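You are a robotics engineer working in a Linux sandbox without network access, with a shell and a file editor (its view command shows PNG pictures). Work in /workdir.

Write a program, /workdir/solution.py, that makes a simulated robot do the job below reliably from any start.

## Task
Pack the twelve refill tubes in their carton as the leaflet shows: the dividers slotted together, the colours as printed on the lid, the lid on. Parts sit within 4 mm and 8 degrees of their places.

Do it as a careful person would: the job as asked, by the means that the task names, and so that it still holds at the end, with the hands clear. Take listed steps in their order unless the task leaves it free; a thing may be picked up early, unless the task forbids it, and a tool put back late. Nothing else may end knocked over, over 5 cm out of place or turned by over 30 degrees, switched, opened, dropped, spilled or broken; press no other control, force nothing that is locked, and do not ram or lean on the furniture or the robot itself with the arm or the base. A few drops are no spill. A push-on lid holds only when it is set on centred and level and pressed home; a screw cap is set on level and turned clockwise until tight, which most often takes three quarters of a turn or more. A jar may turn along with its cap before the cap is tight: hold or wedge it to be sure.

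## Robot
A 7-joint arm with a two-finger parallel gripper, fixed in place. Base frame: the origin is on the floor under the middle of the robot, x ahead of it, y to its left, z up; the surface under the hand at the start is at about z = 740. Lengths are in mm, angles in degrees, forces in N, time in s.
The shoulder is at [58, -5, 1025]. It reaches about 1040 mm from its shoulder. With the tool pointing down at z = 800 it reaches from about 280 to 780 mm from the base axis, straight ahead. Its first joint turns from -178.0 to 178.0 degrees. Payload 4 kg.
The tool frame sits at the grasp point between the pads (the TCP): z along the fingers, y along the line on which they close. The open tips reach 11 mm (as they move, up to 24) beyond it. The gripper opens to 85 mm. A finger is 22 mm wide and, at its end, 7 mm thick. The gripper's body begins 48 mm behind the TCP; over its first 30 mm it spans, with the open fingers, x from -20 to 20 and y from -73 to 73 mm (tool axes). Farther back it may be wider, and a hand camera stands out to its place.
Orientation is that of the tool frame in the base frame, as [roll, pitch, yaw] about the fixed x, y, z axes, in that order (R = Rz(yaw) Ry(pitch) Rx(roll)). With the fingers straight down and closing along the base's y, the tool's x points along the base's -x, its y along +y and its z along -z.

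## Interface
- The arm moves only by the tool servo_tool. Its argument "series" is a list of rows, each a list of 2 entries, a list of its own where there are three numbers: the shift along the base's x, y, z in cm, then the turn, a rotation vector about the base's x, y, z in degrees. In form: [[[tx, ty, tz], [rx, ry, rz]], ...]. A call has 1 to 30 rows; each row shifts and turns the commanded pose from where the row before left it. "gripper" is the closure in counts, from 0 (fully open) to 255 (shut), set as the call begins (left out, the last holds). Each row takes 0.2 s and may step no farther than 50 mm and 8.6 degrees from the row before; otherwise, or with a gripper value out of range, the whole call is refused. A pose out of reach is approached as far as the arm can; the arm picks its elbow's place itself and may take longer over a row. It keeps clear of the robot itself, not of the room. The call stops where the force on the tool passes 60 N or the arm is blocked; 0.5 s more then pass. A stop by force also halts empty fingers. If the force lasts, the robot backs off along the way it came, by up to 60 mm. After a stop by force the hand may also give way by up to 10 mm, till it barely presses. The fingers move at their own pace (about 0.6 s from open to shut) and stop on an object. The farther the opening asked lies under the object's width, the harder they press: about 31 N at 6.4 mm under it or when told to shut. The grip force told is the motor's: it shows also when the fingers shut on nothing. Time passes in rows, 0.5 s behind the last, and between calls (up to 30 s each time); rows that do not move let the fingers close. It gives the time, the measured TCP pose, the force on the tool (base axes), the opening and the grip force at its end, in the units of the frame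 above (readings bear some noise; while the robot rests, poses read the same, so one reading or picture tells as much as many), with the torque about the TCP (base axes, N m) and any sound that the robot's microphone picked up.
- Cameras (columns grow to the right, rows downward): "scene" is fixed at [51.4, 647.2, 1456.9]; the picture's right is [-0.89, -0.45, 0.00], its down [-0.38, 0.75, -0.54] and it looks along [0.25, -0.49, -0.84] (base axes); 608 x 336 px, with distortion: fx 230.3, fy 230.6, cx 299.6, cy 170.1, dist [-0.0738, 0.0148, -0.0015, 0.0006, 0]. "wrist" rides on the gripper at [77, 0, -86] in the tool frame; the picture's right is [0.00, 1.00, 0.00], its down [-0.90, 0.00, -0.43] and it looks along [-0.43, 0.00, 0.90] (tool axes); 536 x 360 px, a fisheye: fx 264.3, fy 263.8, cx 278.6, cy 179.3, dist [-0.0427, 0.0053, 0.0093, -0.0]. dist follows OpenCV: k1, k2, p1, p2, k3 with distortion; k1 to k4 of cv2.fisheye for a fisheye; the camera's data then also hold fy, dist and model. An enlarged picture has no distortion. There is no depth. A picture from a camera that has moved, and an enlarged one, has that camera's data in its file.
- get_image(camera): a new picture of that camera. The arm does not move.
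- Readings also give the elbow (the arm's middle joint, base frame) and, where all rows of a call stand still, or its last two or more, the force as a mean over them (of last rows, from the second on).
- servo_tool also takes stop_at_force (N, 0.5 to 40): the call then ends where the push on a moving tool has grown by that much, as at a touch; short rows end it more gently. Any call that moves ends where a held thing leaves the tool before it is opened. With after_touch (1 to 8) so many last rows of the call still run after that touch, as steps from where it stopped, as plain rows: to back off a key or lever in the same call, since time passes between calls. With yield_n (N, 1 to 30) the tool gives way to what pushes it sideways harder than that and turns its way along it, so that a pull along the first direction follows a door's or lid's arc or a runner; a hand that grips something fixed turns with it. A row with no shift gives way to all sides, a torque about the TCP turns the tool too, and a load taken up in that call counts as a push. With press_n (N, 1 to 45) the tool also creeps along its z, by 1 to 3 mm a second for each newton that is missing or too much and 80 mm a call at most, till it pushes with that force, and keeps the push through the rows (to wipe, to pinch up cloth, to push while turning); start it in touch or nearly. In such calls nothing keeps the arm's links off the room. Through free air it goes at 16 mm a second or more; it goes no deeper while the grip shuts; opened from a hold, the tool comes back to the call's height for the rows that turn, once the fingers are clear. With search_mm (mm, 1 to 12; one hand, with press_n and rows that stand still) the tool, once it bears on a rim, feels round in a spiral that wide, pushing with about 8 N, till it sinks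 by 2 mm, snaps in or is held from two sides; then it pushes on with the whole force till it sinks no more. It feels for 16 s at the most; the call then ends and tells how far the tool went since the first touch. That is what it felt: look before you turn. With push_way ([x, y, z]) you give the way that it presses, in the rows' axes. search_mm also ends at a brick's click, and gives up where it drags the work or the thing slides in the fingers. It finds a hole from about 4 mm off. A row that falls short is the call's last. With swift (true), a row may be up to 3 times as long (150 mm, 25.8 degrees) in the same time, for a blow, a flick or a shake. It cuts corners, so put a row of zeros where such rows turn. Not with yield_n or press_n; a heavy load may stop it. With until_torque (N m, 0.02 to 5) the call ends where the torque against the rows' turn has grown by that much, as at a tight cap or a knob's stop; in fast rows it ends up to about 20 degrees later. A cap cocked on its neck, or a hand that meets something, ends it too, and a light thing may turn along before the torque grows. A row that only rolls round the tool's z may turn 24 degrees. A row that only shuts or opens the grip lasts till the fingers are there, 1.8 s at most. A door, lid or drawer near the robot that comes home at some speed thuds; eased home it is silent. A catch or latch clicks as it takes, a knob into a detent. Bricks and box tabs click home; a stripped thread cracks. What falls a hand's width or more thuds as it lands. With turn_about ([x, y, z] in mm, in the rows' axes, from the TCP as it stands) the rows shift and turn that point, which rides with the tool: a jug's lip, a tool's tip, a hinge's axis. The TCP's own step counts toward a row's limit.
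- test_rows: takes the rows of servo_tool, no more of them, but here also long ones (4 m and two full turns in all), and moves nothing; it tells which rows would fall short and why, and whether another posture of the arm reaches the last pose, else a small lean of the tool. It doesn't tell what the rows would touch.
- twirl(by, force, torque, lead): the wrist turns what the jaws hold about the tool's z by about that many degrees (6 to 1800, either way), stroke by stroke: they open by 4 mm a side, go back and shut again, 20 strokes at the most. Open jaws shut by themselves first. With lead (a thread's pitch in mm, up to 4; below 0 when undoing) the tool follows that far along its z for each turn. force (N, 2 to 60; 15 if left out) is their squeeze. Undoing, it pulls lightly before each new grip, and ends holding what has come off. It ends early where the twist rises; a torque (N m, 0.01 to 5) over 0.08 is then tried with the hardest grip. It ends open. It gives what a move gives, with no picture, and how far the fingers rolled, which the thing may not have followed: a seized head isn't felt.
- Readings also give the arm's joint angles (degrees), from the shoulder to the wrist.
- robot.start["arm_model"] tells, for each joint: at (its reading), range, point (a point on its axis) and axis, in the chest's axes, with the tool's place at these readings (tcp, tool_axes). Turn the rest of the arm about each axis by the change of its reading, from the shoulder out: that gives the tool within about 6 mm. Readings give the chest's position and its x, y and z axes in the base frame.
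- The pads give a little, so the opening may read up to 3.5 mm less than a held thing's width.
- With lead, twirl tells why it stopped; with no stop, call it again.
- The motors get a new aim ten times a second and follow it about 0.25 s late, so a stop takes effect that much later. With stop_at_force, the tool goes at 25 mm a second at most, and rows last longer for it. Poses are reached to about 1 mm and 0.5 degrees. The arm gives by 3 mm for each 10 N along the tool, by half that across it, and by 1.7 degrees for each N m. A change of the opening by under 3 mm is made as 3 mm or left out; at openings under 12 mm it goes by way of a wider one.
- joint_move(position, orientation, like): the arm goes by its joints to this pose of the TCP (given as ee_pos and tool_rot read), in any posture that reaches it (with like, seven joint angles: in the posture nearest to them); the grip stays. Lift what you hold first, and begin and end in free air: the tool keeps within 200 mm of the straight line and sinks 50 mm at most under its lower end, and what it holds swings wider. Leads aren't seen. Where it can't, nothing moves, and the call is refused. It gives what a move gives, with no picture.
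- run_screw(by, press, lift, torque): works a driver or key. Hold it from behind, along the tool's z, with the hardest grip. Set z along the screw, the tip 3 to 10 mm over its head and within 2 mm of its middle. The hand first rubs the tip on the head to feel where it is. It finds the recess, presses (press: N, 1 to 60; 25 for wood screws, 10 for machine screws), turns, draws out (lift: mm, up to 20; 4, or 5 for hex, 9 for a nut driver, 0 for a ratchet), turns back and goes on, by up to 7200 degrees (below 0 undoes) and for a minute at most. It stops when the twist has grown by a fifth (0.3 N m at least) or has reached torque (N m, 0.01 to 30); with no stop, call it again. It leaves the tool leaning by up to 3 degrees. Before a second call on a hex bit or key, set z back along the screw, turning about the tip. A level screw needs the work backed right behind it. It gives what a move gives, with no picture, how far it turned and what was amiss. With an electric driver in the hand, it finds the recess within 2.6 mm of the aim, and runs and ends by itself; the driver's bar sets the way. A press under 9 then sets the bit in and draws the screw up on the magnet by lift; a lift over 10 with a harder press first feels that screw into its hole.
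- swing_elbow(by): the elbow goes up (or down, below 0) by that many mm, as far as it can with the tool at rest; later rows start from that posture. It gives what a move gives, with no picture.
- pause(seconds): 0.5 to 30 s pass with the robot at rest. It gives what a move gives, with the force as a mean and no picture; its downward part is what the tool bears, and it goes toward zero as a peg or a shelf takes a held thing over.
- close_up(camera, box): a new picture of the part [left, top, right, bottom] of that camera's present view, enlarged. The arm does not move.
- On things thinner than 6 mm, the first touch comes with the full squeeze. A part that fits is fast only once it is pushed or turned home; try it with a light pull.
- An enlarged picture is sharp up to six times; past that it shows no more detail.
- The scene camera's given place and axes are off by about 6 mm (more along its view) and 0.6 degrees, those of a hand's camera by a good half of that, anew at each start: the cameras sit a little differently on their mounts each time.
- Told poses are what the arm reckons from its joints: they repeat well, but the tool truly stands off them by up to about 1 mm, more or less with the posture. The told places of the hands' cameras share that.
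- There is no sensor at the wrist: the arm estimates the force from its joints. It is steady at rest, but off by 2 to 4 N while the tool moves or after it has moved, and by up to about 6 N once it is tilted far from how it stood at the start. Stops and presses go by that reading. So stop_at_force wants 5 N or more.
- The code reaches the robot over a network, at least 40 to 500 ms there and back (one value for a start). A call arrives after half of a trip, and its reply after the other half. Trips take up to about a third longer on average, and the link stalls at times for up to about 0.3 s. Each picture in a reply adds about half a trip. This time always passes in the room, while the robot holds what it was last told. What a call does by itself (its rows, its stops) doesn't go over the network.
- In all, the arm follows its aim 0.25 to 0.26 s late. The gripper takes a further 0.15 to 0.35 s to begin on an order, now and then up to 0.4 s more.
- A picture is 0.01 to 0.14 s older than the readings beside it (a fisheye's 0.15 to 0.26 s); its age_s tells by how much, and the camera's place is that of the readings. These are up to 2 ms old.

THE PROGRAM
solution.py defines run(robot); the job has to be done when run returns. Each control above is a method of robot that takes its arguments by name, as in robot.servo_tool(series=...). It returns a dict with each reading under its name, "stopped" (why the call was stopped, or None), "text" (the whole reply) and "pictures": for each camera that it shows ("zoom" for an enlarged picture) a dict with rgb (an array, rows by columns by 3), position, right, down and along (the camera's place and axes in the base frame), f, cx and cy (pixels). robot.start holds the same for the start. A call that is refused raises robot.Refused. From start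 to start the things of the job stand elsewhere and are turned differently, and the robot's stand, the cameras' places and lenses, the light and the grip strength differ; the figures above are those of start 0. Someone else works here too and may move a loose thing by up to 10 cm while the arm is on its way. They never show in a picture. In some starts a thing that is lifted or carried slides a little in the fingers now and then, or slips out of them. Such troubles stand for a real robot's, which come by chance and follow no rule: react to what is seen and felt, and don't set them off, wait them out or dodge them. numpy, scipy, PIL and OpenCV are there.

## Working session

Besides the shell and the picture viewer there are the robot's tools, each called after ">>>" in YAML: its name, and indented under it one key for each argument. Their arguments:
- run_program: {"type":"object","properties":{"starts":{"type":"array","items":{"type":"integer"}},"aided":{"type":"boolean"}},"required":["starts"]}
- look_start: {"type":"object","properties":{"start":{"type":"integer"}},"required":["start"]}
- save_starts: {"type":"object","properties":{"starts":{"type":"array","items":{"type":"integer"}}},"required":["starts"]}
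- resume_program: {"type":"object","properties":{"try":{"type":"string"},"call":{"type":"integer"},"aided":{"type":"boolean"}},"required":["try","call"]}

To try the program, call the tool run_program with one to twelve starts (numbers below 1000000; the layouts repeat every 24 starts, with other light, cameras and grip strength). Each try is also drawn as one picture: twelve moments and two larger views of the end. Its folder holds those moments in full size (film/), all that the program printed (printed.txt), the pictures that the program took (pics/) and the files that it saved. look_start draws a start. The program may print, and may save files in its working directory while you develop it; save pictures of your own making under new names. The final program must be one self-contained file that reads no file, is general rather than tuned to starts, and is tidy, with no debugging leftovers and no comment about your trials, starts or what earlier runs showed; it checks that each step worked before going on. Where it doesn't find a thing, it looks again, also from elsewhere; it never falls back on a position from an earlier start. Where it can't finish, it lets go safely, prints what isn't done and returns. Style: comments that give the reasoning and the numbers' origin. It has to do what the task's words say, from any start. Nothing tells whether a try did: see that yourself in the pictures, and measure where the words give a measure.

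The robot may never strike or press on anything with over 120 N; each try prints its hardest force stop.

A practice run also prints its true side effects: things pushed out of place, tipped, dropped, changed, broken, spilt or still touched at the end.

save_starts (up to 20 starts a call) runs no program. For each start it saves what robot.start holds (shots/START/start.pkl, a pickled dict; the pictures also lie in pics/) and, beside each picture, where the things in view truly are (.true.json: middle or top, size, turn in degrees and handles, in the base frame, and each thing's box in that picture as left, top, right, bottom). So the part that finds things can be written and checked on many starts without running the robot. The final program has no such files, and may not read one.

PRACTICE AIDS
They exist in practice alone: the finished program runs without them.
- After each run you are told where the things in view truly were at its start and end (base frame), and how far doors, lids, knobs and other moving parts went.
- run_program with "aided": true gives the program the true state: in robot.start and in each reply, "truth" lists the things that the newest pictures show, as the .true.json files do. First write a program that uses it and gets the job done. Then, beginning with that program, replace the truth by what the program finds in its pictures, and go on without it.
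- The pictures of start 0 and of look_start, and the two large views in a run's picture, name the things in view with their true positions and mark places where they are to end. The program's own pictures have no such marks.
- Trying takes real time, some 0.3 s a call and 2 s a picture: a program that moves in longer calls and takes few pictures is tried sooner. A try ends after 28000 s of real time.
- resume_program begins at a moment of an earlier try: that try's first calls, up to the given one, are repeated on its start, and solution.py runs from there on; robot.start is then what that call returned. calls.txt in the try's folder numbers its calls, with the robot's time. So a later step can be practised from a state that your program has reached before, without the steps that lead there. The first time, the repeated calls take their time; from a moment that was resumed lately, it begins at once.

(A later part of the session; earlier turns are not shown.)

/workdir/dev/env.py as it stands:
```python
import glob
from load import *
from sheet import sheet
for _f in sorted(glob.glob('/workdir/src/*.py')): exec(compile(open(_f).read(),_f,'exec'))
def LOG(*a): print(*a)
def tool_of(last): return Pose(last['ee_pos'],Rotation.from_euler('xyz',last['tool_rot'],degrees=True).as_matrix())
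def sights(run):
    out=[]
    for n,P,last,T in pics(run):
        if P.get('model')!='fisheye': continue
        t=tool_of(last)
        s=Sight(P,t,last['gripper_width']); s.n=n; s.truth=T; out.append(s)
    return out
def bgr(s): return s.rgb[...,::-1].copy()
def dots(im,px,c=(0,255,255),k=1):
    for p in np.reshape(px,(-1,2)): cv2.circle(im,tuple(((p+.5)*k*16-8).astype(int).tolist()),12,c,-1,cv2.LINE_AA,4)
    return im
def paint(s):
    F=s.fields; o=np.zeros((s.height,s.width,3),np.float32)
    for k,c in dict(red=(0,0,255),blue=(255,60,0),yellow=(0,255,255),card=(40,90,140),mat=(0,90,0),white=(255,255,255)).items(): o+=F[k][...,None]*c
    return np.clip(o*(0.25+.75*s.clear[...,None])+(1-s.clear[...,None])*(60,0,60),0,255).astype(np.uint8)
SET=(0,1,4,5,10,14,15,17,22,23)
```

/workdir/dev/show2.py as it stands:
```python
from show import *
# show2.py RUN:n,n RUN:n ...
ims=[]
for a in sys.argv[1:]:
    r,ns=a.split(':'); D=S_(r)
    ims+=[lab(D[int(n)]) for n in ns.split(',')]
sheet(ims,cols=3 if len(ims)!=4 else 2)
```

>>> run_program:
  starts: [29,38,24,27,47,26,31,34]
  aided: true

```text
start 29: the program ran to its end; ended at 650 s after 344 calls; force stops 0; side effects: none; picture: runs/037_start29/film.png
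truly, at the start (base frame, mm): tube carton middle [578.0, 160.0, 775.0], turned -83.0 degrees; short divider middle [397.0, 539.0, 770.0], turned -10.0 degrees; short divider middle [391.0, 507.0, 770.0], turned -10.0 degrees; short divider middle [385.0, 476.0, 770.0], turned -10.0 degrees; short divider middle [379.0, 445.0, 770.0], turned -10.0 degrees; short divider middle [373.0, 413.0, 770.0], turned -10.0 degrees; long divider middle [496.0, 469.0, 770.0], turned -81.0 degrees; red refill tube middle [327.0, -106.0, 770.0], turned -176.0 degrees; blue refill tube middle [513.0, -247.0, 770.0], turned 4.0 degrees; yellow refill tube middle [654.0, -257.0, 770.0], turned 115.0 degrees; yellow refill tube middle [330.0, -271.0, 770.0], turned -76.0 degrees; red refill tube middle [378.0, -48.0, 770.0], turned -41.0 degrees; blue refill tube middle [483.0, -86.0, 770.0], turned -100.0 degrees; blue refill tube middle [566.0, -150.0, 770.0], turned 49.0 degrees; red refill tube middle [371.0, -192.0, 770.0], turned 103.0 degrees; yellow refill tube middle [383.0, 157.0, 770.0], turned 157.0 degrees
truly, at the end (base frame, mm): tube carton middle [579.0, 160.0, 775.0], turned -83.0 degrees; tube carton lid middle [580.0, 160.0, 812.0], turned -83.0 degrees; leaflet middle [788.0, 110.0, 873.0], turned -95.0 degrees; long divider holder middle [496.0, 469.0, 752.0], turned -82.0 degrees; short divider holder middle [386.0, 475.0, 752.0], turned -11.0 degrees
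Again: the yellow tube was not where it had been seen
Packed.

start 38: the program ran to its end; ended at 939 s after 419 calls; force stops 0; side effects: none; picture: runs/037_start38/film.png
truly, at the start (base frame, mm): tube carton middle [722.0, 186.0, 775.0], turned -91.0 degrees; short divider middle [487.0, 587.0, 770.0], turned 3.0 degrees; short divider middle [489.0, 555.0, 770.0], turned 3.0 degrees; short divider middle [491.0, 523.0, 770.0], turned 3.0 degrees; short divider middle [492.0, 491.0, 770.0], turned 3.0 degrees; short divider middle [494.0, 459.0, 770.0], turned 3.0 degrees; long divider middle [586.0, 448.0, 770.0], turned -90.0 degrees; red refill tube middle [578.0, -54.0, 770.0], turned 88.0 degrees; blue refill tube middle [706.0, -193.0, 770.0], turned 60.0 degrees; yellow refill tube middle [591.0, 117.0, 770.0], turned 24.0 degrees; yellow refill tube middle [669.0, 12.0, 770.0], turned -81.0 degrees; red refill tube middle [444.0, 45.0, 770.0], turned 86.0 degrees; blue refill tube middle [570.0, -315.0, 770.0], turned 133.0 degrees; blue refill tube middle [502.0, -131.0, 770.0], turned 98.0 degrees; red refill tube middle [590.0, 23.0, 770.0], turned -179.0 degrees; yellow refill tube middle [632.0, -241.0, 770.0], turned -31.0 degrees
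truly, at the end (base frame, mm): tube carton middle [724.0, 185.0, 775.0], turned -91.0 degrees; tube carton lid middle [725.0, 186.0, 812.0], turned 89.0 degrees; leaflet middle [948.0, 154.0, 873.0], turned -87.0 degrees; long divider holder middle [585.0, 448.0, 752.0], turned -90.0 degrees
Again: the red tube slipped out of the fingers
Again: the red tube was not where it had been seen
Packed.

start 24: the program ran to its end; ended at 651 s after 336 calls; force stops 0; side effects: none; picture: runs/037_start24/film.png
truly, at the start (base frame, mm): tube carton middle [468.0, 501.0, 775.0], turned -47.0 degrees; short divider middle [149.0, 510.0, 770.0], turned 64.0 degrees; short divider middle [177.0, 496.0, 770.0], turned 64.0 degrees; short divider middle [206.0, 482.0, 770.0], turned 64.0 degrees; short divider middle [235.0, 468.0, 770.0], turned 64.0 degrees; short divider middle [264.0, 454.0, 770.0], turned 64.0 degrees; long divider middle [201.0, 640.0, 770.0], turned -45.0 degrees; red refill tube middle [595.0, 362.0, 770.0], turned 30.0 degrees; blue refill tube middle [668.0, 13.0, 770.0], turned -82.0 degrees; yellow refill tube middle [827.0, 397.0, 770.0], turned -45.0 degrees; yellow refill tube middle [441.0, 320.0, 770.0], turned -85.0 degrees; red refill tube middle [409.0, 391.0, 770.0], turned 156.0 degrees; blue refill tube middle [716.0, 138.0, 770.0], turned 23.0 degrees; blue refill tube middle [560.0, 216.0, 770.0], turned -140.0 degrees; red refill tube middle [499.0, 112.0, 770.0], turned 149.0 degrees; yellow refill tube middle [333.0, 312.0, 770.0], turned 88.0 degrees
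truly, at the end (base frame, mm): tube carton middle [470.0, 500.0, 775.0], turned -47.0 degrees; tube carton lid middle [470.0, 500.0, 812.0], turned -46.0 degrees; leaflet middle [631.0, 606.0, 873.0], turned -45.0 degrees; short divider holder middle [209.0, 481.0, 752.0], turned 64.0 degrees; long divider holder middle [201.0, 640.0, 752.0], turned -45.0 degrees
Packed.

start 27: the program ran to its end; ended at 289 s after 135 calls; force stops 0; side effects: none; picture: runs/037_start27/film.png
truly, at the start (base frame, mm): tube carton middle [251.0, 402.0, 775.0], turned 63.0 degrees; short divider middle [-56.0, 603.0, 770.0], turned 55.0 degrees; short divider middle [-30.0, 585.0, 770.0], turned 55.0 degrees; short divider middle [-3.0, 566.0, 770.0], turned 55.0 degrees; short divider middle [23.0, 548.0, 770.0], turned 55.0 degrees; short divider middle [49.0, 529.0, 770.0], turned 55.0 degrees; long divider middle [91.0, 643.0, 770.0], turned -44.0 degrees; red refill tube middle [448.0, 69.0, 770.0], turned -106.0 degrees; blue refill tube middle [523.0, 47.0, 770.0], turned 132.0 degrees; yellow refill tube middle [787.0, 273.0, 770.0], turned 77.0 degrees; yellow refill tube middle [478.0, 263.0, 770.0], turned 136.0 degrees; red refill tube middle [541.0, 235.0, 770.0], turned 176.0 degrees; blue refill tube middle [600.0, 188.0, 770.0], turned 103.0 degrees; blue refill tube middle [519.0, 415.0, 770.0], turned -3.0 degrees; red refill tube middle [527.0, -24.0, 770.0], turned 157.0 degrees; yellow refill tube middle [524.0, 306.0, 770.0], turned -54.0 degrees
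truly, at the end (base frame, mm): tube carton middle [251.0, 402.0, 775.0], turned 63.0 degrees; short divider middle [211.0, 324.0, 763.0], turned 153.0 degrees; short divider middle [231.0, 363.0, 763.0], turned 153.0 degrees; short divider middle [251.0, 402.0, 763.0], turned 153.0 degrees; short divider middle [153.0, 514.0, 760.0], turned 103.0 degrees; short divider middle [271.0, 442.0, 763.0], turned 153.0 degrees; long divider middle [91.0, 643.0, 770.0], turned -44.0 degrees; red refill tube middle [448.0, 69.0, 770.0], turned -106.0 degrees; blue refill tube middle [523.0, 47.0, 770.0], turned 132.0 degrees; yellow refill tube middle [787.0, 273.0, 770.0], turned 77.0 degrees; yellow refill tube middle [478.0, 263.0, 770.0], turned 136.0 degrees; red refill tube middle [541.0, 235.0, 770.0], turned 176.0 degrees; blue refill tube middle [600.0, 188.0, 770.0], turned 103.0 degrees; blue refill tube middle [519.0, 415.0, 770.0], turned -3.0 degrees; red refill tube middle [527.0, -24.0, 770.0], turned 157.0 degrees; yellow refill tube middle [524.0, 306.0, 770.0], turned -54.0 degrees
Again: the short divider slipped out of the fingers
Stopped: there is no way to take the short divider
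Not packed: short divider, long divider, red tube, red tube, red tube, red tube, blue tube, blue tube, blue tube, blue tube, yellow tube, yellow tube, yellow tube, yellow tube, lid

start 47: the program ran to its end; ended at 749 s after 299 calls; force stops 0; side effects: tc comb tipped; tc comb on the floor; tc short3 on the floor; tc short4 on the floor; picture: runs/037_start47/film.png
truly, at the start (base frame, mm): tube carton middle [460.0, -511.0, 775.0], turned 177.0 degrees; short divider middle [764.0, -343.0, 770.0], turned -99.0 degrees; short divider middle [732.0, -338.0, 770.0], turned -99.0 degrees; short divider middle [701.0, -333.0, 770.0], turned -99.0 degrees; short divider middle [669.0, -328.0, 770.0], turned -99.0 degrees; short divider middle [637.0, -323.0, 770.0], turned -99.0 degrees; long divider middle [759.0, -442.0, 770.0], turned 177.0 degrees; red refill tube middle [35.0, -308.0, 770.0], turned 4.0 degrees; blue refill tube middle [44.0, -495.0, 770.0], turned 26.0 degrees; yellow refill tube middle [384.0, -403.0, 770.0], turned 143.0 degrees; yellow refill tube middle [174.0, -564.0, 770.0], turned 5.0 degrees; red refill tube middle [175.0, -492.0, 770.0], turned -179.0 degrees; blue refill tube middle [215.0, -376.0, 770.0], turned -77.0 degrees; blue refill tube middle [281.0, -453.0, 770.0], turned -63.0 degrees; red refill tube middle [115.0, -410.0, 770.0], turned 66.0 degrees; yellow refill tube middle [554.0, -294.0, 770.0], turned -33.0 degrees
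truly, at the end (base frame, mm): tube carton middle [461.0, -511.0, 775.0], turned 176.0 degrees; short divider middle [549.0, -516.0, 763.0], turned -94.0 degrees; short divider middle [505.0, -513.0, 763.0], turned -94.0 degrees; short divider middle [461.0, -510.0, 763.0], turned -94.0 degrees; long divider middle [759.0, -442.0, 770.0], turned 177.0 degrees; red refill tube middle [35.0, -308.0, 770.0], turned 4.0 degrees; blue refill tube middle [44.0, -495.0, 770.0], turned 26.0 degrees; yellow refill tube middle [384.0, -403.0, 770.0], turned 143.0 degrees; yellow refill tube middle [174.0, -564.0, 770.0], turned 5.0 degrees; red refill tube middle [175.0, -492.0, 770.0], turned -179.0 degrees; blue refill tube middle [215.0, -376.0, 770.0], turned -77.0 degrees; blue refill tube middle [281.0, -453.0, 770.0], turned -63.0 degrees; red refill tube middle [115.0, -410.0, 770.0], turned 66.0 degrees; yellow refill tube middle [549.0, -293.0, 770.0], turned -34.0 degrees; yellow refill tube middle [102.0, -686.0, 770.0], turned 153.0 degrees; blue refill tube middle [384.0, -625.0, 770.0], turned 78.0 degrees
Again: the short divider missed its place, 67 mm short of home
Again: the short divider slipped out of the fingers
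Again: the short divider could not be taken where it lay
Again: the fingers closed to 3 mm on the short divider
Again: the short divider was not where it had been seen
Again: the short divider could not be taken where it lay
Again: the short divider could not be taken where it lay
Again: the short divider was not where it had been seen
Stopped: there is no way to take the short divider
Not packed: short divider, short divider, long divider, red tube, red tube, red tube, red tube, blue tube, blue tube, blue tube, blue tube, yellow tube, yellow tube, yellow tube, yellow tube, lid

start 26: the program ran to its end; ended at 786 s after 367 calls; force stops 0; side effects: none; picture: runs/037_start26/film.png
truly, at the start (base frame, mm): tube carton middle [337.0, 457.0, 775.0], turned -153.0 degrees; short divider middle [38.0, 594.0, 770.0], turned 62.0 degrees; short divider middle [66.0, 579.0, 770.0], turned 62.0 degrees; short divider middle [94.0, 564.0, 770.0], turned 62.0 degrees; short divider middle [123.0, 549.0, 770.0], turned 62.0 degrees; short divider middle [151.0, 534.0, 770.0], turned 62.0 degrees; long divider middle [167.0, 666.0, 770.0], turned -61.0 degrees; red refill tube middle [540.0, 82.0, 770.0], turned -49.0 degrees; blue refill tube middle [642.0, 224.0, 770.0], turned 83.0 degrees; yellow refill tube middle [601.0, 10.0, 770.0], turned 14.0 degrees; yellow refill tube middle [616.0, 300.0, 770.0], turned -100.0 degrees; red refill tube middle [559.0, 151.0, 770.0], turned 19.0 degrees; blue refill tube middle [652.0, 374.0, 770.0], turned -129.0 degrees; blue refill tube middle [434.0, 294.0, 770.0], turned -87.0 degrees; red refill tube middle [373.0, 254.0, 770.0], turned -25.0 degrees; yellow refill tube middle [714.0, 303.0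, 770.0], turned -60.0 degrees
truly, at the end (base frame, mm): tube carton middle [337.0, 459.0, 775.0], turned -153.0 degrees; tube carton lid middle [338.0, 459.0, 812.0], turned -153.0 degrees; long divider holder middle [167.0, 666.0, 752.0], turned -62.0 degrees; short divider holder middle [95.0, 564.0, 752.0], turned 62.0 degrees; leaflet middle [675.0, 616.0, 873.0], turned -53.0 degrees
Packed.

start 31: the program ran to its end; ended at 758 s after 322 calls; force stops 0; side effects: none; picture: runs/037_start31/film.png
truly, at the start (base frame, mm): tube carton middle [335.0, 497.0, 775.0], turned -56.0 degrees; short divider middle [32.0, 581.0, 770.0], turned 30.0 degrees; short divider middle [48.0, 553.0, 770.0], turned 30.0 degrees; short divider middle [64.0, 526.0, 770.0], turned 30.0 degrees; short divider middle [81.0, 498.0, 770.0], turned 30.0 degrees; short divider middle [97.0, 471.0, 770.0], turned 30.0 degrees; long divider middle [66.0, 684.0, 770.0], turned -47.0 degrees; red refill tube middle [256.0, 326.0, 770.0], turned -139.0 degrees; blue refill tube middle [617.0, 234.0, 770.0], turned -178.0 degrees; yellow refill tube middle [529.0, 277.0, 770.0], turned -167.0 degrees; yellow refill tube middle [538.0, 385.0, 770.0], turned 29.0 degrees; red refill tube middle [319.0, 211.0, 770.0], turned 108.0 degrees; blue refill tube middle [607.0, 404.0, 770.0], turned -104.0 degrees; blue refill tube middle [332.0, 327.0, 770.0], turned -69.0 degrees; red refill tube middle [445.0, 118.0, 770.0], turned 34.0 degrees; yellow refill tube middle [490.0, 556.0, 770.0], turned -48.0 degrees
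truly, at the end (base frame, mm): tube carton middle [335.0, 497.0, 775.0], turned -56.0 degrees; short divider middle [385.0, 425.0, 763.0], turned 34.0 degrees; short divider middle [360.0, 461.0, 763.0], turned -146.0 degrees; short divider middle [71.0, 594.0, 774.0], turned 40.0 degrees; short divider middle [85.0, 582.0, 770.0], turned 40.0 degrees; short divider middle [335.0, 497.0, 763.0], turned 34.0 degrees; long divider middle [62.0, 689.0, 770.0], turned -49.0 degrees; red refill tube middle [256.0, 326.0, 770.0], turned -139.0 degrees; blue refill tube middle [617.0, 234.0, 770.0], turned -178.0 degrees; yellow refill tube middle [529.0, 277.0, 770.0], turned -167.0 degrees; yellow refill tube middle [538.0, 385.0, 770.0], turned 29.0 degrees; red refill tube middle [319.0, 211.0, 770.0], turned 108.0 degrees; blue refill tube middle [607.0, 404.0, 770.0], turned -104.0 degrees; blue refill tube middle [332.0, 327.0, 770.0], turned -69.0 degrees; red refill tube middle [445.0, 118.0, 770.0], turned 34.0 degrees; yellow refill tube middle [490.0, 556.0, 770.0], turned -48.0 degrees
Again: the short divider was not between the fingers
Again: the short divider slipped out of the fingers
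Again: the short divider could not be taken where it lay
Again: the fingers closed to 9 mm on the short divider
Again: the short divider was not between the fingers
Again: the short divider was not between the fingers
Again: the short divider was not between the fingers
Again: the short divider was not between the fingers
Again: the short divider was not between the fingers
Again: the short divider was not between the fingers
Again: the short divider was not between the fingers
Again: the short divider was not between the fingers
Again: the short divider was not between the fingers
Again: the short divider was not between the fingers
Stopped: a short divider would not go in
Not packed: short divider, short divider, long divider, red tube, red tube, red tube, red tube, blue tube, blue tube, blue tube, blue tube, yellow tube, yellow tube, yellow tube, yellow tube, lid

start 34: the program ran to its end; ended at 636 s after 349 calls; force stops 0; side effects: none; picture: runs/037_start34/film.png
truly, at the start (base frame, mm): tube carton middle [413.0, 473.0, 775.0], turned -105.0 degrees; short divider middle [33.0, 642.0, 770.0], turned 42.0 degrees; short divider middle [54.0, 618.0, 770.0], turned 42.0 degrees; short divider middle [76.0, 594.0, 770.0], turned 42.0 degrees; short divider middle [97.0, 571.0, 770.0], turned 42.0 degrees; short divider middle [119.0, 547.0, 770.0], turned 42.0 degrees; long divider middle [166.0, 666.0, 770.0], turned -43.0 degrees; red refill tube middle [299.0, 320.0, 770.0], turned 80.0 degrees; blue refill tube middle [709.0, 213.0, 770.0], turned 106.0 degrees; yellow refill tube middle [543.0, 216.0, 770.0], turned 20.0 degrees; yellow refill tube middle [615.0, 397.0, 770.0], turned 38.0 degrees; red refill tube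 middle [795.0, 380.0, 770.0], turned 4.0 degrees; blue refill tube middle [557.0, 371.0, 770.0], turned 109.0 degrees; blue refill tube middle [743.0, 72.0, 770.0], turned 174.0 degrees; red refill tube middle [603.0, 170.0, 770.0], turned -21.0 degrees; yellow refill tube middle [729.0, 291.0, 770.0], turned 77.0 degrees
truly, at the end (base frame, mm): tube carton middle [415.0, 475.0, 775.0], turned -106.0 degrees; tube carton lid middle [416.0, 476.0, 812.0], turned 74.0 degrees; leaflet middle [684.0, 625.0, 873.0], turned -46.0 degrees; long divider holder middle [166.0, 666.0, 752.0], turned -43.0 degrees; short divider holder middle [77.0, 592.0, 752.0], turned 42.0 degrees
Again: the lid was not between the fingers
Packed.
```

```bash
cd /workdir; for s in 27 47 31; do echo "=== $s"; grep -v '^  ' runs/037_start$s/log.txt | awk '/PRINT/{f=1} {a[NR]=$0} f&&!s{s=NR} END{for(i=s-5;i<=NR;i++)print a[i]}' | grep -v '^search carton' | cut -c1-150 | head -48; done
```

```text
=== 27
HELD 62 short divider P[[250.7 402.5 881.5]|[ -0.2   0.3 153.2]]
left short divider 0.00 0.10
placed [ 0.   -0.14  0.  ]
plan short divider P[[ 22.4 547.5 790.8]|[ 0.   0.  54.8]] 0.53 [0. 0. 0.] [ 0.    0.   -1.05]
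TAKE short divider P[[ 22.4 547.5 790.8]|[ 0.   0.  54.8]] True
PRINT Again: the short divider slipped out of the fingers
hunt short divider P[[756.3  23.5 814.4]|[ 55.1  84.6 123.3]] 77.1 0.38
hunt short divider P[[805.3 -59.7 771.6]|[ 92.9 -26.3 -52.2]] 92.0 0.30
hunt short divider P[[781.4   0.8 802.9]|[ 55.6  84.7 127. ]] 76.1 0.26
hunt short divider P[[225.  471.9 809.4]|[ 56.2 -91.6 -87.2]] 93.1 0.31
hunt short divider P[[299.9 457.9 732.7]|[49.7 56.8 16.7]] 75.1 0.22
hunt short divider P[[-259.7  609.3  741.3]|[  2.4 131.8  49.3]] 123.8 0.19
hunt short divider P[[239.7 502.1 811.5]|[ 51.9 -93.8 -84.7]] 93.6 0.29
hunt short divider P[[-629.9 -188.4  830.1]|[ 21.7 -12.3  50.2]] 24.1 0.20
hunt short divider P[[  68.7 1012.9  716.2]|[  61.8 -116.1 -119.6]] 95.4 0.22
hunt short divider P[[116.9 994.1 738.8]|[123.6  49.1  24.2]] 130.9 0.28
hunt short divider P[[842.3 -32.9 772.3]|[ 70.2 106.7 114.8]] 95.8 0.32
hunt short divider P[[ 863.6 -260.9  738.4]|[  57.9 -102.5  -95.8]] 97.6 0.36
plan short divider P[[ 865.3 -262.4  734.6]|[-86.8 -47.7  33.1]] inf None None
plan short divider P[[-74.9 596.3 770.1]|[41.5 21.5 51.8]] 6.2 [-20.   0.   0.] [-37.     8.36   0.97]
plan short divider P[[-56.4 622.4 770.1]|[41.5 21.5 51.8]] 6.0 [0. 0. 0.] [37.    0.    2.45]
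plan short divider P[[-72.3 581.2 770.1]|[ 17.8  56.  135.3]] 26.5 [-21. -24.   0.] [26.67  7.58  6.82]
plan short divider P[[ 69.  533.8 770.1]|[  25.2  -48.7 -117.6]] inf None None
plan short divider P[[ 50.5 507.7 770.1]|[  25.2  -48.7 -117.6]] 15.8 [-0. 25.  0.] [47.33  0.    0.16]
plan short divider P[[-41.4 625.  770.1]|[ 43.5 -13.8 -33.4]] 6.0 [0. 0. 0.] [-37.     0.     2.45]
plan short divider P[[ 56.  694.1 770.1]|[ 42.8 -17.1 -41.4]] inf None None
plan short divider P[[144.2 609.8 770.1]|[ 42.8 -17.1 -41.4]] inf None None
plan short divider P[[125.2 589.9 770.1]|[ 21.2  52.9 127.7]] inf None None
plan short divider P[[ 37.  674.2 770.1]|[ 21.2  52.9 127.7]] inf None None
plan short divider P[[ 865.3 -262.4  734.6]|[-86.8 -47.7  33.1]] inf None None
plan short divider P[[ 48.7 529.  790.8]|[ 0.   0.  54.8]] 0.52 [0. 0. 0.] [ 0.    0.   -1.05]
TAKE short divider P[[ 48.7 529.  790.8]|[ 0.   0.  54.8]] True
HELD 127 short divider P[[271.1 440.6 883.2]|[ -0.   -0.1 152.9]]
left short divider 0.00 -0.20
placed [ 0.  -0.6  0. ]
plan short divider P[[ 865.3 -262.4  734.6]|[-86.8 -47.7  33.1]] inf None None
plan short divider P[[-74.8 596.2 770.1]|[41.5 21.5 51.8]] 6.2 [-20.   0.   0.] [-37.     8.36   0.97]
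plan short divider P[[-56.4 622.3 770.1]|[41.5 21.5 51.8]] 6.0 [0. 0. 0.] [37.    0.    2.45]
plan short divider P[[ 35.5 505.  770.1]|[ 17.8  56.  135.3]] 6.2 [-20.   0.   0.] [-37.     8.36   0.97]
plan short divider P[[-72.3 581.2 770.1]|[ 17.8  56.  135.3]] 26.5 [-21. -24.   0.] [26.67  7.58  6.82]
plan short divider P[[ 69.  533.7 770.1]|[  25.2  -48.7 -117.6]] 6.1 [20.  0.  0.] [-37.     8.36   0.97]
plan short divider P[[ 50.5 507.5 770.1]|[  25.2  -48.7 -117.6]] 4.7 [0. 0. 0.] [37.   -0.    2.45]
plan short divider P[[-41.4 624.9 770.1]|[ 43.5 -13.8 -33.4]] 6.0 [0. 0. 0.] [-37.     0.     2.45]
plan short divider P[[ 66.4 548.7 770.1]|[ 43.5 -13.8 -33.4]] 9.0 [20.  0.  0.] [37.    8.36  0.97]
plan short divider P[[ 56.  694.1 770.1]|[ 42.8 -17.1 -41.4]] inf None None
plan short divider P[[144.2 609.8 770.1]|[ 42.8 -17.1 -41.4]] inf None None
plan short divider P[[125.2 589.9 770.1]|[ 21.2  52.9 127.7]] inf None None
plan short divider P[[ 37.  674.2 770.1]|[ 21.2  52.9 127.7]] inf None None
=== 47
placed [0.   0.46 0.  ]
plan short divider P[[ 669.1 -328.   790.7]|[ 0.   0.  81.1]] 0.44 [0. 0. 0.] [ 0.    0.   -1.05]
TAKE short divider P[[ 669.1 -328.   790.7]|[ 0.   0.  81.1]] True
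HELD 78 short divider P[[ 416.  -506.7  882.5]|[-0.3 -0.1 86.2]]
left short divider 0.00 66.8
PRINT Again: the short divider missed its place, 67 mm short of home
plan short divider P[[ 626.4 -337.   770. ]|[37.3 31.3 75.6]] inf None None
plan short divider P[[ 632.  -305.5  770. ]|[37.3 31.3 75.6]] inf None None
plan short divider P[[ 765.2 -372.3  770. ]|[  5.7  65.3 157.7]] 26.2 [ 21. -24.   0.] [-26.67   7.58   6.82]
plan short divider P[[ 783.2 -332.1  770. ]|[ 32.8 -39.  -94.2]] 6.5 [-20.   0.   0.] [-37.     8.36   0.97]
plan short divider P[[ 777.7 -363.6  770. ]|[ 32.8 -39.  -94.2]] 7.4 [-20.   0.   0.] [37.    8.36  0.97]
plan short divider P[[ 644.5 -296.7  770. ]|[44.9 -3.9 -9.4]] 6.3 [-20.   0.   0.] [-37.     8.36   0.97]
plan short divider P[[ 774.5 -319.6  770. ]|[44.9 -3.9 -9.4]] inf None None
plan short divider P[[ 698.9 -425.2  770. ]|[45.  -1.3 -3.1]] inf None None
plan short divider P[[ 820.7 -432.2  770. ]|[45.  -1.3 -3.1]] inf None None
plan short divider P[[ 819.1 -459.7  770. ]|[  2.   67.7 163.5]] inf None None
plan short divider P[[ 697.3 -452.7  770. ]|[  2.   67.7 163.5]] inf None None
SET DOWN short divider P[[ 673.3 -329.   790.7]|[ 0.  0. 80.]] 0.00
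left 2.0
plan short divider P[[ 673.9 -323.7  790.7]|[ 0.   0.  80.1]] 0.78 [0. 0. 0.] [ 0.    0.   -1.05]
TAKE short divider P[[ 673.9 -323.7  790.7]|[ 0.   0.  80.1]] True
PRINT Again: the short divider slipped out of the fingers
hunt short divider P[[ 644.4 -330.2  752. ]|[ 78.4 -98.4 -57.3]] 116.5 0.75
hunt short divider P[[ 683.7 -337.4  756.3]|[89.9 74.5 54. ]] 109.7 0.77
plan short divider P[[ 643.4 -329.8  771.5]|[-63.2 -52.3  66.8]] inf None None
plan short divider P[[ 626.9 -332.3  770. ]|[37.3 31.4 75.7]] inf None None
plan short divider P[[ 632.3 -300.8  770. ]|[37.3 31.4 75.7]] inf None None
plan short divider P[[ 765.7 -367.3  770. ]|[  5.6  65.4 157.8]] 26.2 [ 21. -24.   0.] [-26.67   7.58   6.82]
plan short divider P[[ 635.7 -344.8  770. ]|[  5.6  65.4 157.8]] 5.2 [0. 0. 0.] [37.   -0.    2.45]
plan short divider P[[ 783.6 -327.   770. ]|[ 32.8 -39.  -94.1]] 6.5 [-20.   0.   0.] [-37.     8.36   0.97]
plan short divider P[[ 778.2 -358.5  770. ]|[ 32.8 -39.  -94.1]] 7.1 [-20.   0.   0.] [37.    8.36  0.97]
plan short divider P[[ 644.8 -292.   770. ]|[44.9 -3.9 -9.3]] 6.3 [-20.   0.   0.] [-37.     8.36   0.97]
plan short divider P[[ 774.9 -314.5  770. ]|[44.9 -3.9 -9.3]] inf None None
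plan short divider P[[ 698.9 -425.2  770. ]|[45.  -1.3 -3.1]] inf None None
plan short divider P[[ 820.7 -432.2  770. ]|[45.  -1.3 -3.1]] inf None None
plan short divider P[[ 819.1 -459.7  770. ]|[  2.   67.7 163.5]] inf None None
plan short divider P[[ 697.3 -452.7  770. ]|[  2.   67.7 163.5]] inf None None
plan short divider P[[ 643.4 -329.8  771.5]|[-63.2 -52.3  66.8]] inf None None
plan short divider P[[ 637.4 -323.4  790.7]|[ 0.   0.  81.1]] inf None None
plan short divider P[[ 643.4 -329.8  771.5]|[-63.2 -52.3  66.8]] inf None None
plan short divider P[[ 626.9 -332.3  770. ]|[37.3 31.4 75.7]] inf None None
plan short divider P[[ 632.3 -300.8  770. ]|[37.3 31.4 75.7]] inf None None
plan short divider P[[ 765.7 -367.3  770. ]|[  5.6  65.4 157.8]] 26.2 [ 21. -24.   0.] [-26.67   7.58   6.82]
plan short divider P[[ 635.7 -344.8  770. ]|[  5.6  65.4 157.8]] 5.2 [0. 0. 0.] [37.   -0.    2.45]
plan short divider P[[ 783.6 -327.   770. ]|[ 32.8 -39.  -94.1]] 6.5 [-20.   0.   0.] [-37.     8.36   0.97]
plan short divider P[[ 778.2 -358.5  770. ]|[ 32.8 -39.  -94.1]] 7.1 [-20.   0.   0.] [37.    8.36  0.97]
plan short divider P[[ 644.8 -292.   770. ]|[44.9 -3.9 -9.3]] 6.3 [-20.   0.   0.] [-37.     8.36   0.97]
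plan short divider P[[ 774.9 -314.5  770. ]|[44.9 -3.9 -9.3]] inf None None
=== 31
HELD 30 short divider P[[383.5 423.4 882.3]|[ 0.5 -0.2 34.5]]
left short divider 0.00 0.30
placed [-0.   -0.36  0.  ]
plan short divider P[[ 48.  553.7 791.1]|[ 0.   0.  30.3]] 0.12 [0. 0. 0.] [ 0.    0.   -1.05]
TAKE short divider P[[ 48.  553.7 791.1]|[ 0.   0.  30.3]] True
PRINT Again: the short divider was not between the fingers
search short divider P[[ 75.2 513.5 791.1]|[ 0.  0. 32.]] 0.64
plan short divider P[[ 47.6 554.  791.1]|[ 0.   0.  30.1]] 1.6 [0. 0. 0.] [ 0.    0.   -1.05]
TAKE short divider P[[ 47.6 554.  791.1]|[ 0.   0.  30.1]] True
HELD 54 short divider P[[359.2 460.3 883.1]|[   0.    -0.1 -145.6]]
left short divider 0.00 2.6
placed [-0.   -0.23  0.  ]
plan short divider P[[ 64.2 526.7 791.1]|[ 0.  0. 30.]] 0.11 [0. 0. 0.] [ 0.    0.   -1.05]
TAKE short divider P[[ 64.2 526.7 791.1]|[ 0.  0. 30.]] True
PRINT Again: the short divider slipped out of the fingers
hunt short divider P[[ 65.7 527.9 769.2]|[  38.5 -134.7  -84.1]] 116.1 0.64
hunt short divider P[[ 64.5 527.7 762.4]|[  43.4 -151.9  -46.5]] 143.9 0.84
plan short divider P[[ 81.  507.2 795.9]|[37.2 15.9 30.6]] inf None None
plan short divider P[[ 10.4 585.9 770.4]|[44.  11.7 28.3]] 9.6 [-20.   0.   0.] [-37.     8.36   0.97]
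plan short divider P[[ 38.1 601.8 770.4]|[44.  11.7 28.3]] 9.2 [-20.   0.   0.] [37.    8.36  0.97]
plan short divider P[[ 72.1 456.7 770.4]|[ 27.   46.6 112.6]] 4.8 [0. 0. 0.] [-37.     0.     2.45]
plan short divider P[[  6.4 571.2 770.4]|[ 27.   46.6 112.6]] 6.1 [-20.   0.   0.] [37.    8.36  0.97]
plan short divider P[[114.6 468.7 770.4]|[  15.5  -58.  -140.1]] inf None None
plan short divider P[[ 86.8 452.7 770.4]|[  15.5  -58.  -140.1]] inf None None
plan short divider P[[ 52.8 597.9 770.4]|[ 40.7 -23.6 -56.9]] 5.2 [0. 0. 0.] [-37.     0.     2.45]
plan short divider P[[118.5 483.4 770.4]|[ 40.7 -23.6 -56.9]] 6.9 [20.  0.  0.] [37.    8.36  0.97]
plan short divider P[[ 35.  738.  770.4]|[ 42.4 -18.5 -44.7]] inf None None
plan short divider P[[117.8 648.4 770.4]|[ 42.4 -18.5 -44.7]] inf None None
plan short divider P[[ 97.6 629.7 770.4]|[ 22.5  51.5 124.4]] inf None None
plan short divider P[[ 14.8 719.3 770.4]|[ 22.5  51.5 124.4]] inf None None
plan short divider P[[ 81.  507.2 795.9]|[37.2 15.9 30.6]] inf None None
plan short divider P[[ 80.3 498.9 791.1]|[ 0.   0.  30.3]] inf None None
plan short divider P[[ 96.  471.  791.1]|[ 0.   0.  30.7]] 0.08 [0. 0. 0.] [ 0.    0.   -1.05]
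TAKE short divider P[[ 96.  471.  791.1]|[ 0.   0.  30.7]] True
HELD 90 short divider P[[334.6 496.6 883.5]|[ 0.2 -0.3 34.3]]
left short divider 0.00 -0.10
placed [ 0.   -0.49  0.  ]
plan short divider P[[ 81.  507.2 795.9]|[37.2 15.9 30.6]] inf None None
plan short divider P[[ 11.4 585.5 770.4]|[43.9 11.8 28.4]] 9.6 [-20.   0.   0.] [-37.     8.36   0.97]
plan short divider P[[ 39.1 601.4 770.4]|[43.9 11.8 28.4]] 9.5 [-20.   0.   0.] [37.    8.36  0.97]
plan short divider P[[  7.4 570.7 770.4]|[ 27.   46.7 112.7]] 6.1 [-20.   0.   0.] [37.    8.36  0.97]
plan short divider P[[115.8 468.4 770.4]|[  15.5  -58.  -140. ]] inf None None
plan short divider P[[ 88.  452.4 770.4]|[  15.5  -58.  -140. ]] 14.4 [-0. 25.  0.] [47.33  0.    0.16]
plan short divider P[[ 53.8 597.5 770.4]|[ 40.7 -23.5 -56.8]] 5.2 [0. 0. 0.] [-37.     0.     2.45]
plan short divider P[[ 35.  738.  770.4]|[ 42.4 -18.5 -44.7]] inf None None
plan short divider P[[117.8 648.4 770.4]|[ 42.4 -18.5 -44.7]] inf None None
plan short divider P[[ 97.6 629.7 770.4]|[ 22.5  51.5 124.4]] inf None None
plan short divider P[[ 14.8 719.3 770.4]|[ 22.5  51.5 124.4]] inf None None
```

```bash
cd /workdir; grep -v '^plan' runs/037_start47/log.txt | awk '/#72 /{f=1} f' | cut -c1-210 | head -120
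```

```text
  #72 servo 2  t148 673.4 -329.7 862.7 | 179 0 -100 F -1 0 0 w 16.8 g0 q -23 65 21 29 -19 86 -66 
  #73 servo 20 stop=8 t153 673.8 -328.2 788.7 | 179 0 -100 F -1 0 1 w 16.8 g0 q -22 69 20 36 -19 76 -64 
  #74 get_image wrist
  fit short divider [-1.21  0.6   0.  ] [ 0.    0.   -0.01] [14  6  5  0] [14  8  5  0] True
  #75 servo 1 grip=255 t154 673.9 -328.3 789.1 | 179 0 -100 F -1 0 0 w 2.9 g38 q -22 69 20 36 -19 76 -64 
  #76 servo 9  t157 673.6 -329.4 881.6 | 179 0 -100 F -1 0 -1 w 2.9 g38 q -24 65 21 26 -19 89 -66 
  #77 servo 11  t160 416.1 -505.9 880.9 | -179 0 -93 F 0 0 0 w 2.9 g38 q -45 50 21 60 -17 71 -28 
  #78 get_image wrist
HELD 78 short divider P[[ 416.  -506.7  882.5]|[-0.3 -0.1 86.2]]
  fit carton [0.07 0.37 0.  ] [0.   0.   0.12] [16 42 24 24] [16 43 24 24] True
  #79 servo 2  t161 416.7 -507.0 880.5 | 179 0 -93 F 0 0 0 w 2.9 g38 q -45 51 21 59 -17 72 -28 
  #80 servo 26 stop=8 t164 417.1 -507.1 848.9 | 179 0 -93 F -2 1 1 w 2.9 g38 q -46 53 20 61 -17 68 -27 stopped in row 11: the force on the tool changed by as much as was asked; the commanded pose now lies on th
left short divider 0.00 66.8
  #81 servo 4  t165 416.8 -507.2 881.0 | 179 0 -93 F -1 0 -1 w 2.9 g39 q -46 51 21 59 -17 72 -28 
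PRINT Again: the short divider missed its place, 67 mm short of home
SET DOWN short divider P[[ 673.3 -329.   790.7]|[ 0.  0. 80.]] 0.00
  #82 servo 11  t170 673.9 -327.6 881.7 | -179 0 -100 F -1 0 0 w 2.9 g39 q -23 64 22 28 -19 88 -66 
  #83 get_image wrist
  fit yellow tube [-7.24  7.18  0.  ] [0. 0. 0.] [20 17 14] [20 17 14] True
  #84 servo 2  t172 672.8 -328.9 881.3 | 179 0 -100 F -1 0 0 w 2.9 g38 q -23 65 22 27 -20 89 -66 
  #85 servo 25 stop=8 t178 673.4 -329.3 789.3 | 179 0 -99 F -2 1 2 w 2.9 g38 q -22 69 21 36 -20 77 -64 
left 2.0
  #86 servo 1 grip=218 t179 673.3 -329.4 788.1 | 179 0 -99 F -2 1 2 w 12.0 g0 q -22 69 21 36 -20 76 -64 
  #87 servo 8  t181 673.1 -329.2 852.8 | 179 0 -99 F -1 0 -1 w 12.0 g0 q -23 66 21 30 -19 85 -65 
  #88 get_image wrist
  fit short divider [5.28 0.3  0.  ] [0.  0.  0.1] [14 14  5  5] [14 14  5  5] True
  #89 servo 13  t185 364.3 -503.3 1061.1 | -179 -35 -59 F -2 0 0 w 12.0 g0 q -47 16 15 95 -9 34 8 
  #90 get_image wrist
search carton P[[ 461.4 -510.5  740.7]|[  0.    0.  177.5]] 0.38
  fit carton [ 0.48 -0.24  0.  ] [ 0.    0.   -1.02] [30 36 24  4] [30 36 24  4] True
TAKE short divider P[[ 673.9 -323.7  790.7]|[ 0.   0.  80.1]] True
  #91 servo 1 grip=203 t188 364.6 -503.3 1060.9 | 180 -35 -59 F -2 0 0 w 16.8 g0 q -47 16 15 95 -9 34 8 
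  #92 servo 13  t191 673.8 -323.8 862.0 | -179 0 -99 F -1 0 0 w 16.8 g0 q -23 65 21 31 -19 85 -65 
  #93 get_image wrist
  fit yellow tube [-8.09  7.54  0.  ] [0. 0. 0.] [20 16 14] [20 16 14] True
  fit short divider [-0.47  0.12  0.  ] [0.   0.   0.04] [14 14  5  5] [14 14  5  5] True
  #94 servo 2  t193 673.5 -324.6 863.0 | -179 0 -100 F 0 0 0 w 16.8 g0 q -22 65 21 31 -19 85 -66 
  #95 servo 20 stop=8 t197 673.3 -324.5 789.6 | -180 0 -99 F -1 0 0 w 16.8 g0 q -22 68 20 37 -19 76 -64 
  #96 get_image wrist
  fit short divider [0.42 0.02 0.  ] [0.   0.   0.04] [14  7  5  0] [14  7  5  0] True
  #97 servo 1 grip=255 t199 673.3 -324.6 789.9 | -180 0 -99 F -1 0 0 w 2.9 g38 q -22 68 20 37 -19 76 -64 
  #98 servo 9  t201 673.4 -325.0 881.3 | -179 0 -99 F -1 0 -1 w 0.00 g35 q -23 64 21 28 -19 88 -66 heard: thud | stopped in row 9: the held thing left the tool; the commanded pose is now the measured one
PRINT Again: the short divider slipped out of the fingers
  #99 servo 13  t205 364.3 -503.9 1061.5 | 179 -34 -58 F -1 0 0 w 0.00 g35 q -47 16 15 95 -9 34 8 
  #100 get_image wrist
search carton P[[ 462.  -510.2  740.7]|[  0.    0.  177.5]] 0.34
  fit carton [1.11 0.09 0.  ] [ 0.    0.   -0.98] [28 40 24  2] [28 40 24  2] True
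  #101 servo 9  t209 570.0 -354.2 1059.7 | -180 -35 -34 F -2 -1 1 w 0.00 g35 q -29 20 7 89 -5 35 4 
  #102 get_image wrist
  #103 servo 6  t212 638.9 -221.6 1061.3 | -179 -34 -21 F -2 -1 0 w 0.00 g36 q -18 20 3 89 -2 35 2 
  #104 get_image wrist
  fit short divider [-1.8  -4.34  0.  ] [ 0.    0.   -1.91] [21 12  5  0] [28 28 10 10] False
  fit short divider [-0.05  4.03  0.  ] [0.   0.   2.21] [ 0 10] [12 24] False
  fit short divider [-0.08  5.05  0.  ] [0.  0.  1.1] [0 3] [ 0 14] False
hunt short divider P[[ 644.4 -330.2  752. ]|[ 78.4 -98.4 -57.3]] 116.5 0.75
  #105 servo 19  t217 590.7 -299.8 924.5 | -179 0 -109 F -1 0 0 w 0.00 g35 q -19 47 24 59 -18 76 -69 
  #106 get_image wrist
  #107 servo 16  t221 573.9 -290.9 926.7 | 179 -20 -29 F -1 0 0 w 0.00 g35 q -27 31 3 91 -3 37 2 
  #108 get_image wrist
  #109 servo 16  t225 591.2 -299.9 924.5 | -179 0 50 F -2 0 -1 w 0.00 g35 q -36 47 -15 57 12 76 73 
  #110 get_image wrist
hunt short divider P[[ 683.7 -337.4  756.3]|[89.9 74.5 54. ]] 109.7 0.77
  fit short divider [ 0.26  4.78 -3.96] [-6.19 -1.22 -1.37] [72 20 28 30] [72 72 33 33] True
SLIDE short divider [-65.78  23.94   0.  ] [-65.78  23.94   0.  ] P[[ 662.5 -333.4  792.7]|[173.9 -46.6   0. ]] (array([0., 0., 0.]), -30.00000000000003)
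  #111 servo 1 grip=255 t242 591.1 -300.1 924.6 | -179 0 50 F -2 0 -1 w 0.00 g34 q -36 47 -15 57 12 76 73 
  #112 servo 13  t245 662.3 -333.2 852.7 | 179 0 -30 F -2 1 0 w 0.00 g35 q -28 64 1 34 -1 81 0 
  #113 servo 2  t246 662.3 -333.3 853.2 | 179 0 -30 F -2 1 0 w 0.00 g35 q -28 64 1 34 -1 81 0 
  #114 servo 16 stop=8 t250 662.8 -333.7 792.9 | 179 0 -30 F -1 0 0 w 0.00 g35 q -28 66 1 40 -1 73 0 
  #115 servo 5 pres=7 push=[0, 0, -1] t252 662.5 -333.6 790.4 | 179 0 -30 F -4 1 8 w 0.00 g33 q -28 66 1 40 -1 72 0 
  #116 servo 19 pres=7 push=[0, 0, -1] t256 600.9 -311.0 790.5 | 180 0 -30 F 2 0 7 w 0.00 g34 q -29 56 1 64 -1 58 0 
  #117 servo 3 pres=7 push=[0, 0, -1] t258 597.2 -309.9 790.7 | 180 0 -30 F 2 0 7 w 0.00 g33 q -29 55 1 65 -1 57 0 
  #118 servo 7  t260 593.6 -308.9 847.0 | 180 0 -30 F -1 0 -2 w 0.00 g35 q -29 51 1 63 -1 65 0 
PRINT Again: the short divider could not be taken where it lay
  #119 servo 13  t263 364.6 -504.0 1061.0 | 180 -34 -58 F -1 0 -1 w 0.00 g35 q -52 16 9 94 -6 34 5 
  #120 get_image wrist
search carton P[[ 462.  -510.2  740.7]|[  0.    0.  177.5]] 0.34
  fit carton [0.7  0.49 0.  ] [ 0.    0.   -1.01] [28 41 24  3] [28 41 24  3] True
  #121 servo 8  t267 489.8 -329.5 1060.5 | -179 -35 -37 F -3 0 0 w 0.00 g35 q -36 10 2 103 -1 31 1 
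  #122 get_image wrist
  #123 servo 6  t269 556.4 -216.5 1060.4 | 179 -34 -23 F -2 -1 0 w 0.00 g35 q -26 10 -3 102 1 31 -1 
  #124 get_image wrist
  fit short divider [-0.06  3.84  0.  ] [ 0.   0.  -4.2] [ 5 11  0  0] [28 28 10 10] False
  fit short divider [-0.01  0.95  0.  ] [0.   0.   5.75] [ 3 12] [28 28] False
  fit short divider [-0.02  6.07  0.  ] [ 0.    0.   -0.45] [ 1 12] [28 28] False
hunt short divider P[[ 619.6 -314.3  764.9]|[71.2 64.  57.5]] 90.3 0.90
  #125 servo 19  t275 591.6 -299.5 926.2 | 179 0 -109 F -1 1 0 w 0.00 g35 q -23 46 13 58 -10 76 -73 
  #126 get_image wrist
  #127 servo 16  t279 574.8 -289.0 926.5 | -179 -20 -29 F -1 0 0 w 0.00 g35 q -33 31 -6 90 5 37 -4 
  #128 get_image wrist
  #129 servo 16  t283 591.7 -298.3 924.0 | -180 0 50 F -2 1 0 w 0.00 g35 q -40 49 -26 57 20 77 68 
  #130 get_image wrist
hunt short divider P[[ 620.7 -315.9  757.6]|[89.2 73.7 51.3]] 109.5 0.83
  fit short divider [ 0.51  7.45 -3.15] [-18.41   0.78   0.38] [72 65 33 33] [72 72 33 33] True
TAKE short divider P[[ 581.1 -307.8  765.7]|[-74.  -61.4  61.4]] False
  #131 servo 1 grip=109 t289 591.6 -298.4 924.1 | -180 0 50 F -2 1 0 w 48.4 g0 q -40 49 -26 57 20 77 68 
  #132 servo 25  t294 582.5 -346.0 866.9 | -165 0 -100 F -2 0 0 w 48.4 g0 q -34 43 4 78 -13 45 -54 
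  #133 get_image wrist
  #134 servo 2  t296 581.9 -345.5 867.4 | -165 0 -100 F -1 0 -1 w 48.4 g0 q -34 42 4 79 -13 45 -55 
  #135 servo 24 stop=8 t301 590.4 -347.2 781.0 | -164 0 -100 F -1 0 0 w 48.4 g0 q -35 50 2 81 -15 35 -52 
  #136 get_image wrist
  fit short divider [-1.61  0.   -0.36] [ 0.   -0.44 -0.  ] [ 6 17 10  0] [13 17 11  0] True
  #137 servo 1 grip=255 t303 590.6 -347.4 782.5 | -164 0 -100 F -1 0 0 w 2.9 g38 q -35 50 2 80 -15 35 -52 
  #138 servo 1 grip=109 t304 590.3 -347.4 781.3 | -164 0 -100 F -1 0 0 w 49.1 g0 q -35 50 2 81 -15 34 -52 
  #139 servo 8  t307 585.4 -346.4 857.6 | -164 0 -100 F -2 0 -2 w 49.1 g0 q -35 43 3 79 -13 43 -55 
PRINT Again: the fingers closed to 3 mm on the short divider
  #140 servo 13  t310 364.6 -504.9 1061.1 | 179 -34 -58 F -1 0 0 w 49.1 g0 q -58 16 0 94 0 34 0 
  #141 get_image wrist
search carton P[[ 462.3 -510.7  740.7]|[  0.    0.  177.5]] 0.63
  fit carton [1.16 0.05 0.  ] [ 0.    0.   -1.06] [30 43 24 24] [30 43 24 24] True
  #142 servo 8  t314 491.9 -331.4 1060.3 | 179 -35 -37 F -2 -1 0 w 49.1 g0 q -42 10 -6 102 3 31 -3 
  #143 get_image wrist
  #144 servo 6  t316 560.4 -218.4 1060.6 | 179 -34 -23 F -2 0 -1 w 49.1 g0 q -35 11 -14 101 6 32 -5 
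  #145 get_image wrist
  fit short divider [0.34 2.07 0.  ] [  0.     0.   -16.57] [28 20  0  0] [28 28 10 10] False
  fit short divider [-0.06  7.88  0.  ] [ 0.    0.   -3.32] [ 0 14] [28 28] False
  fit short divider [-0.02  2.59  0.  ] [0.   0.   3.34] [ 0 11] [22 28] False
hunt short divider P[[ 676.5 -337.5  763. ]|[83.7 52.6 44.8]] 95.4 0.77
  #146 servo 19  t322 594.5 -293.3 926.1 | -179 0 -109 F -2 0 0 w 49.1 g0 q -25 46 6 58 -4 75 -77 
  #147 get_image wrist
  #148 servo 16  t326 578.2 -282.8 926.8 | 179 -20 -28 F -2 0 0 w 49.1 g0 q -37 32 -13 90 12 38 -10 
```

```bash
cd /workdir/dev; python3 show2.py 037_start47:74,78,83,88,106,108,126,133,136; cat show.py | head -20; cat load.py
```

```text
from env import *
class Lazy(dict):
    def __getitem__(s,n):
        P,last,T=dict.__getitem__(s,n)
        x=Sight(P,tool_of(last),last['gripper_width']).remount(s.mount); x.n=n; x.truth=T; return x
    def items(s): return ((n,s[n]) for n in list(s))
import re
def S_(run):
    D=Lazy({n:(P,last,T) for n,P,last,T in pics(run) if P.get('model')=='fisheye'})
    m=re.search(r'^mount \[(.*?)\] P\[\[(.*?)\]\|\[(.*?)\]\]',open(f'/workdir/runs/{run}/log.txt').read(),re.M)
    D.mount=np.array(m[1].split(),float) if m else np.zeros(6)
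    if m: D.carton=Pose(np.array(m[2].split(),float),turn(np.array(m[3].split(),float)))
    return D
def lab(s):
    im=bgr(s); cv2.putText(im,str(s.n),(4,16),0,.6,(0,255,255),2); return im
import pickle,numpy as np,cv2,sys,os
np.set_printoptions(precision=2,suppress=True,linewidth=200)
def calls(run):
    out=[]
    with open(f'/workdir/runs/{run}/calls.pkl','rb') as f:
        while True:
            try: out.append(pickle.load(f))
            except EOFError: break
    return out
def pics(run):
    """(call number, picture, last reading, truth)"""
    out=[];last=None
    for n,name,kw,r in calls(run):
        if 'ee_pos' in r: last=r
        if n>0:
            for c,P in (r.get('pictures') or {}).items(): out.append((n,P,last,r.get('truth')))
    return out
```

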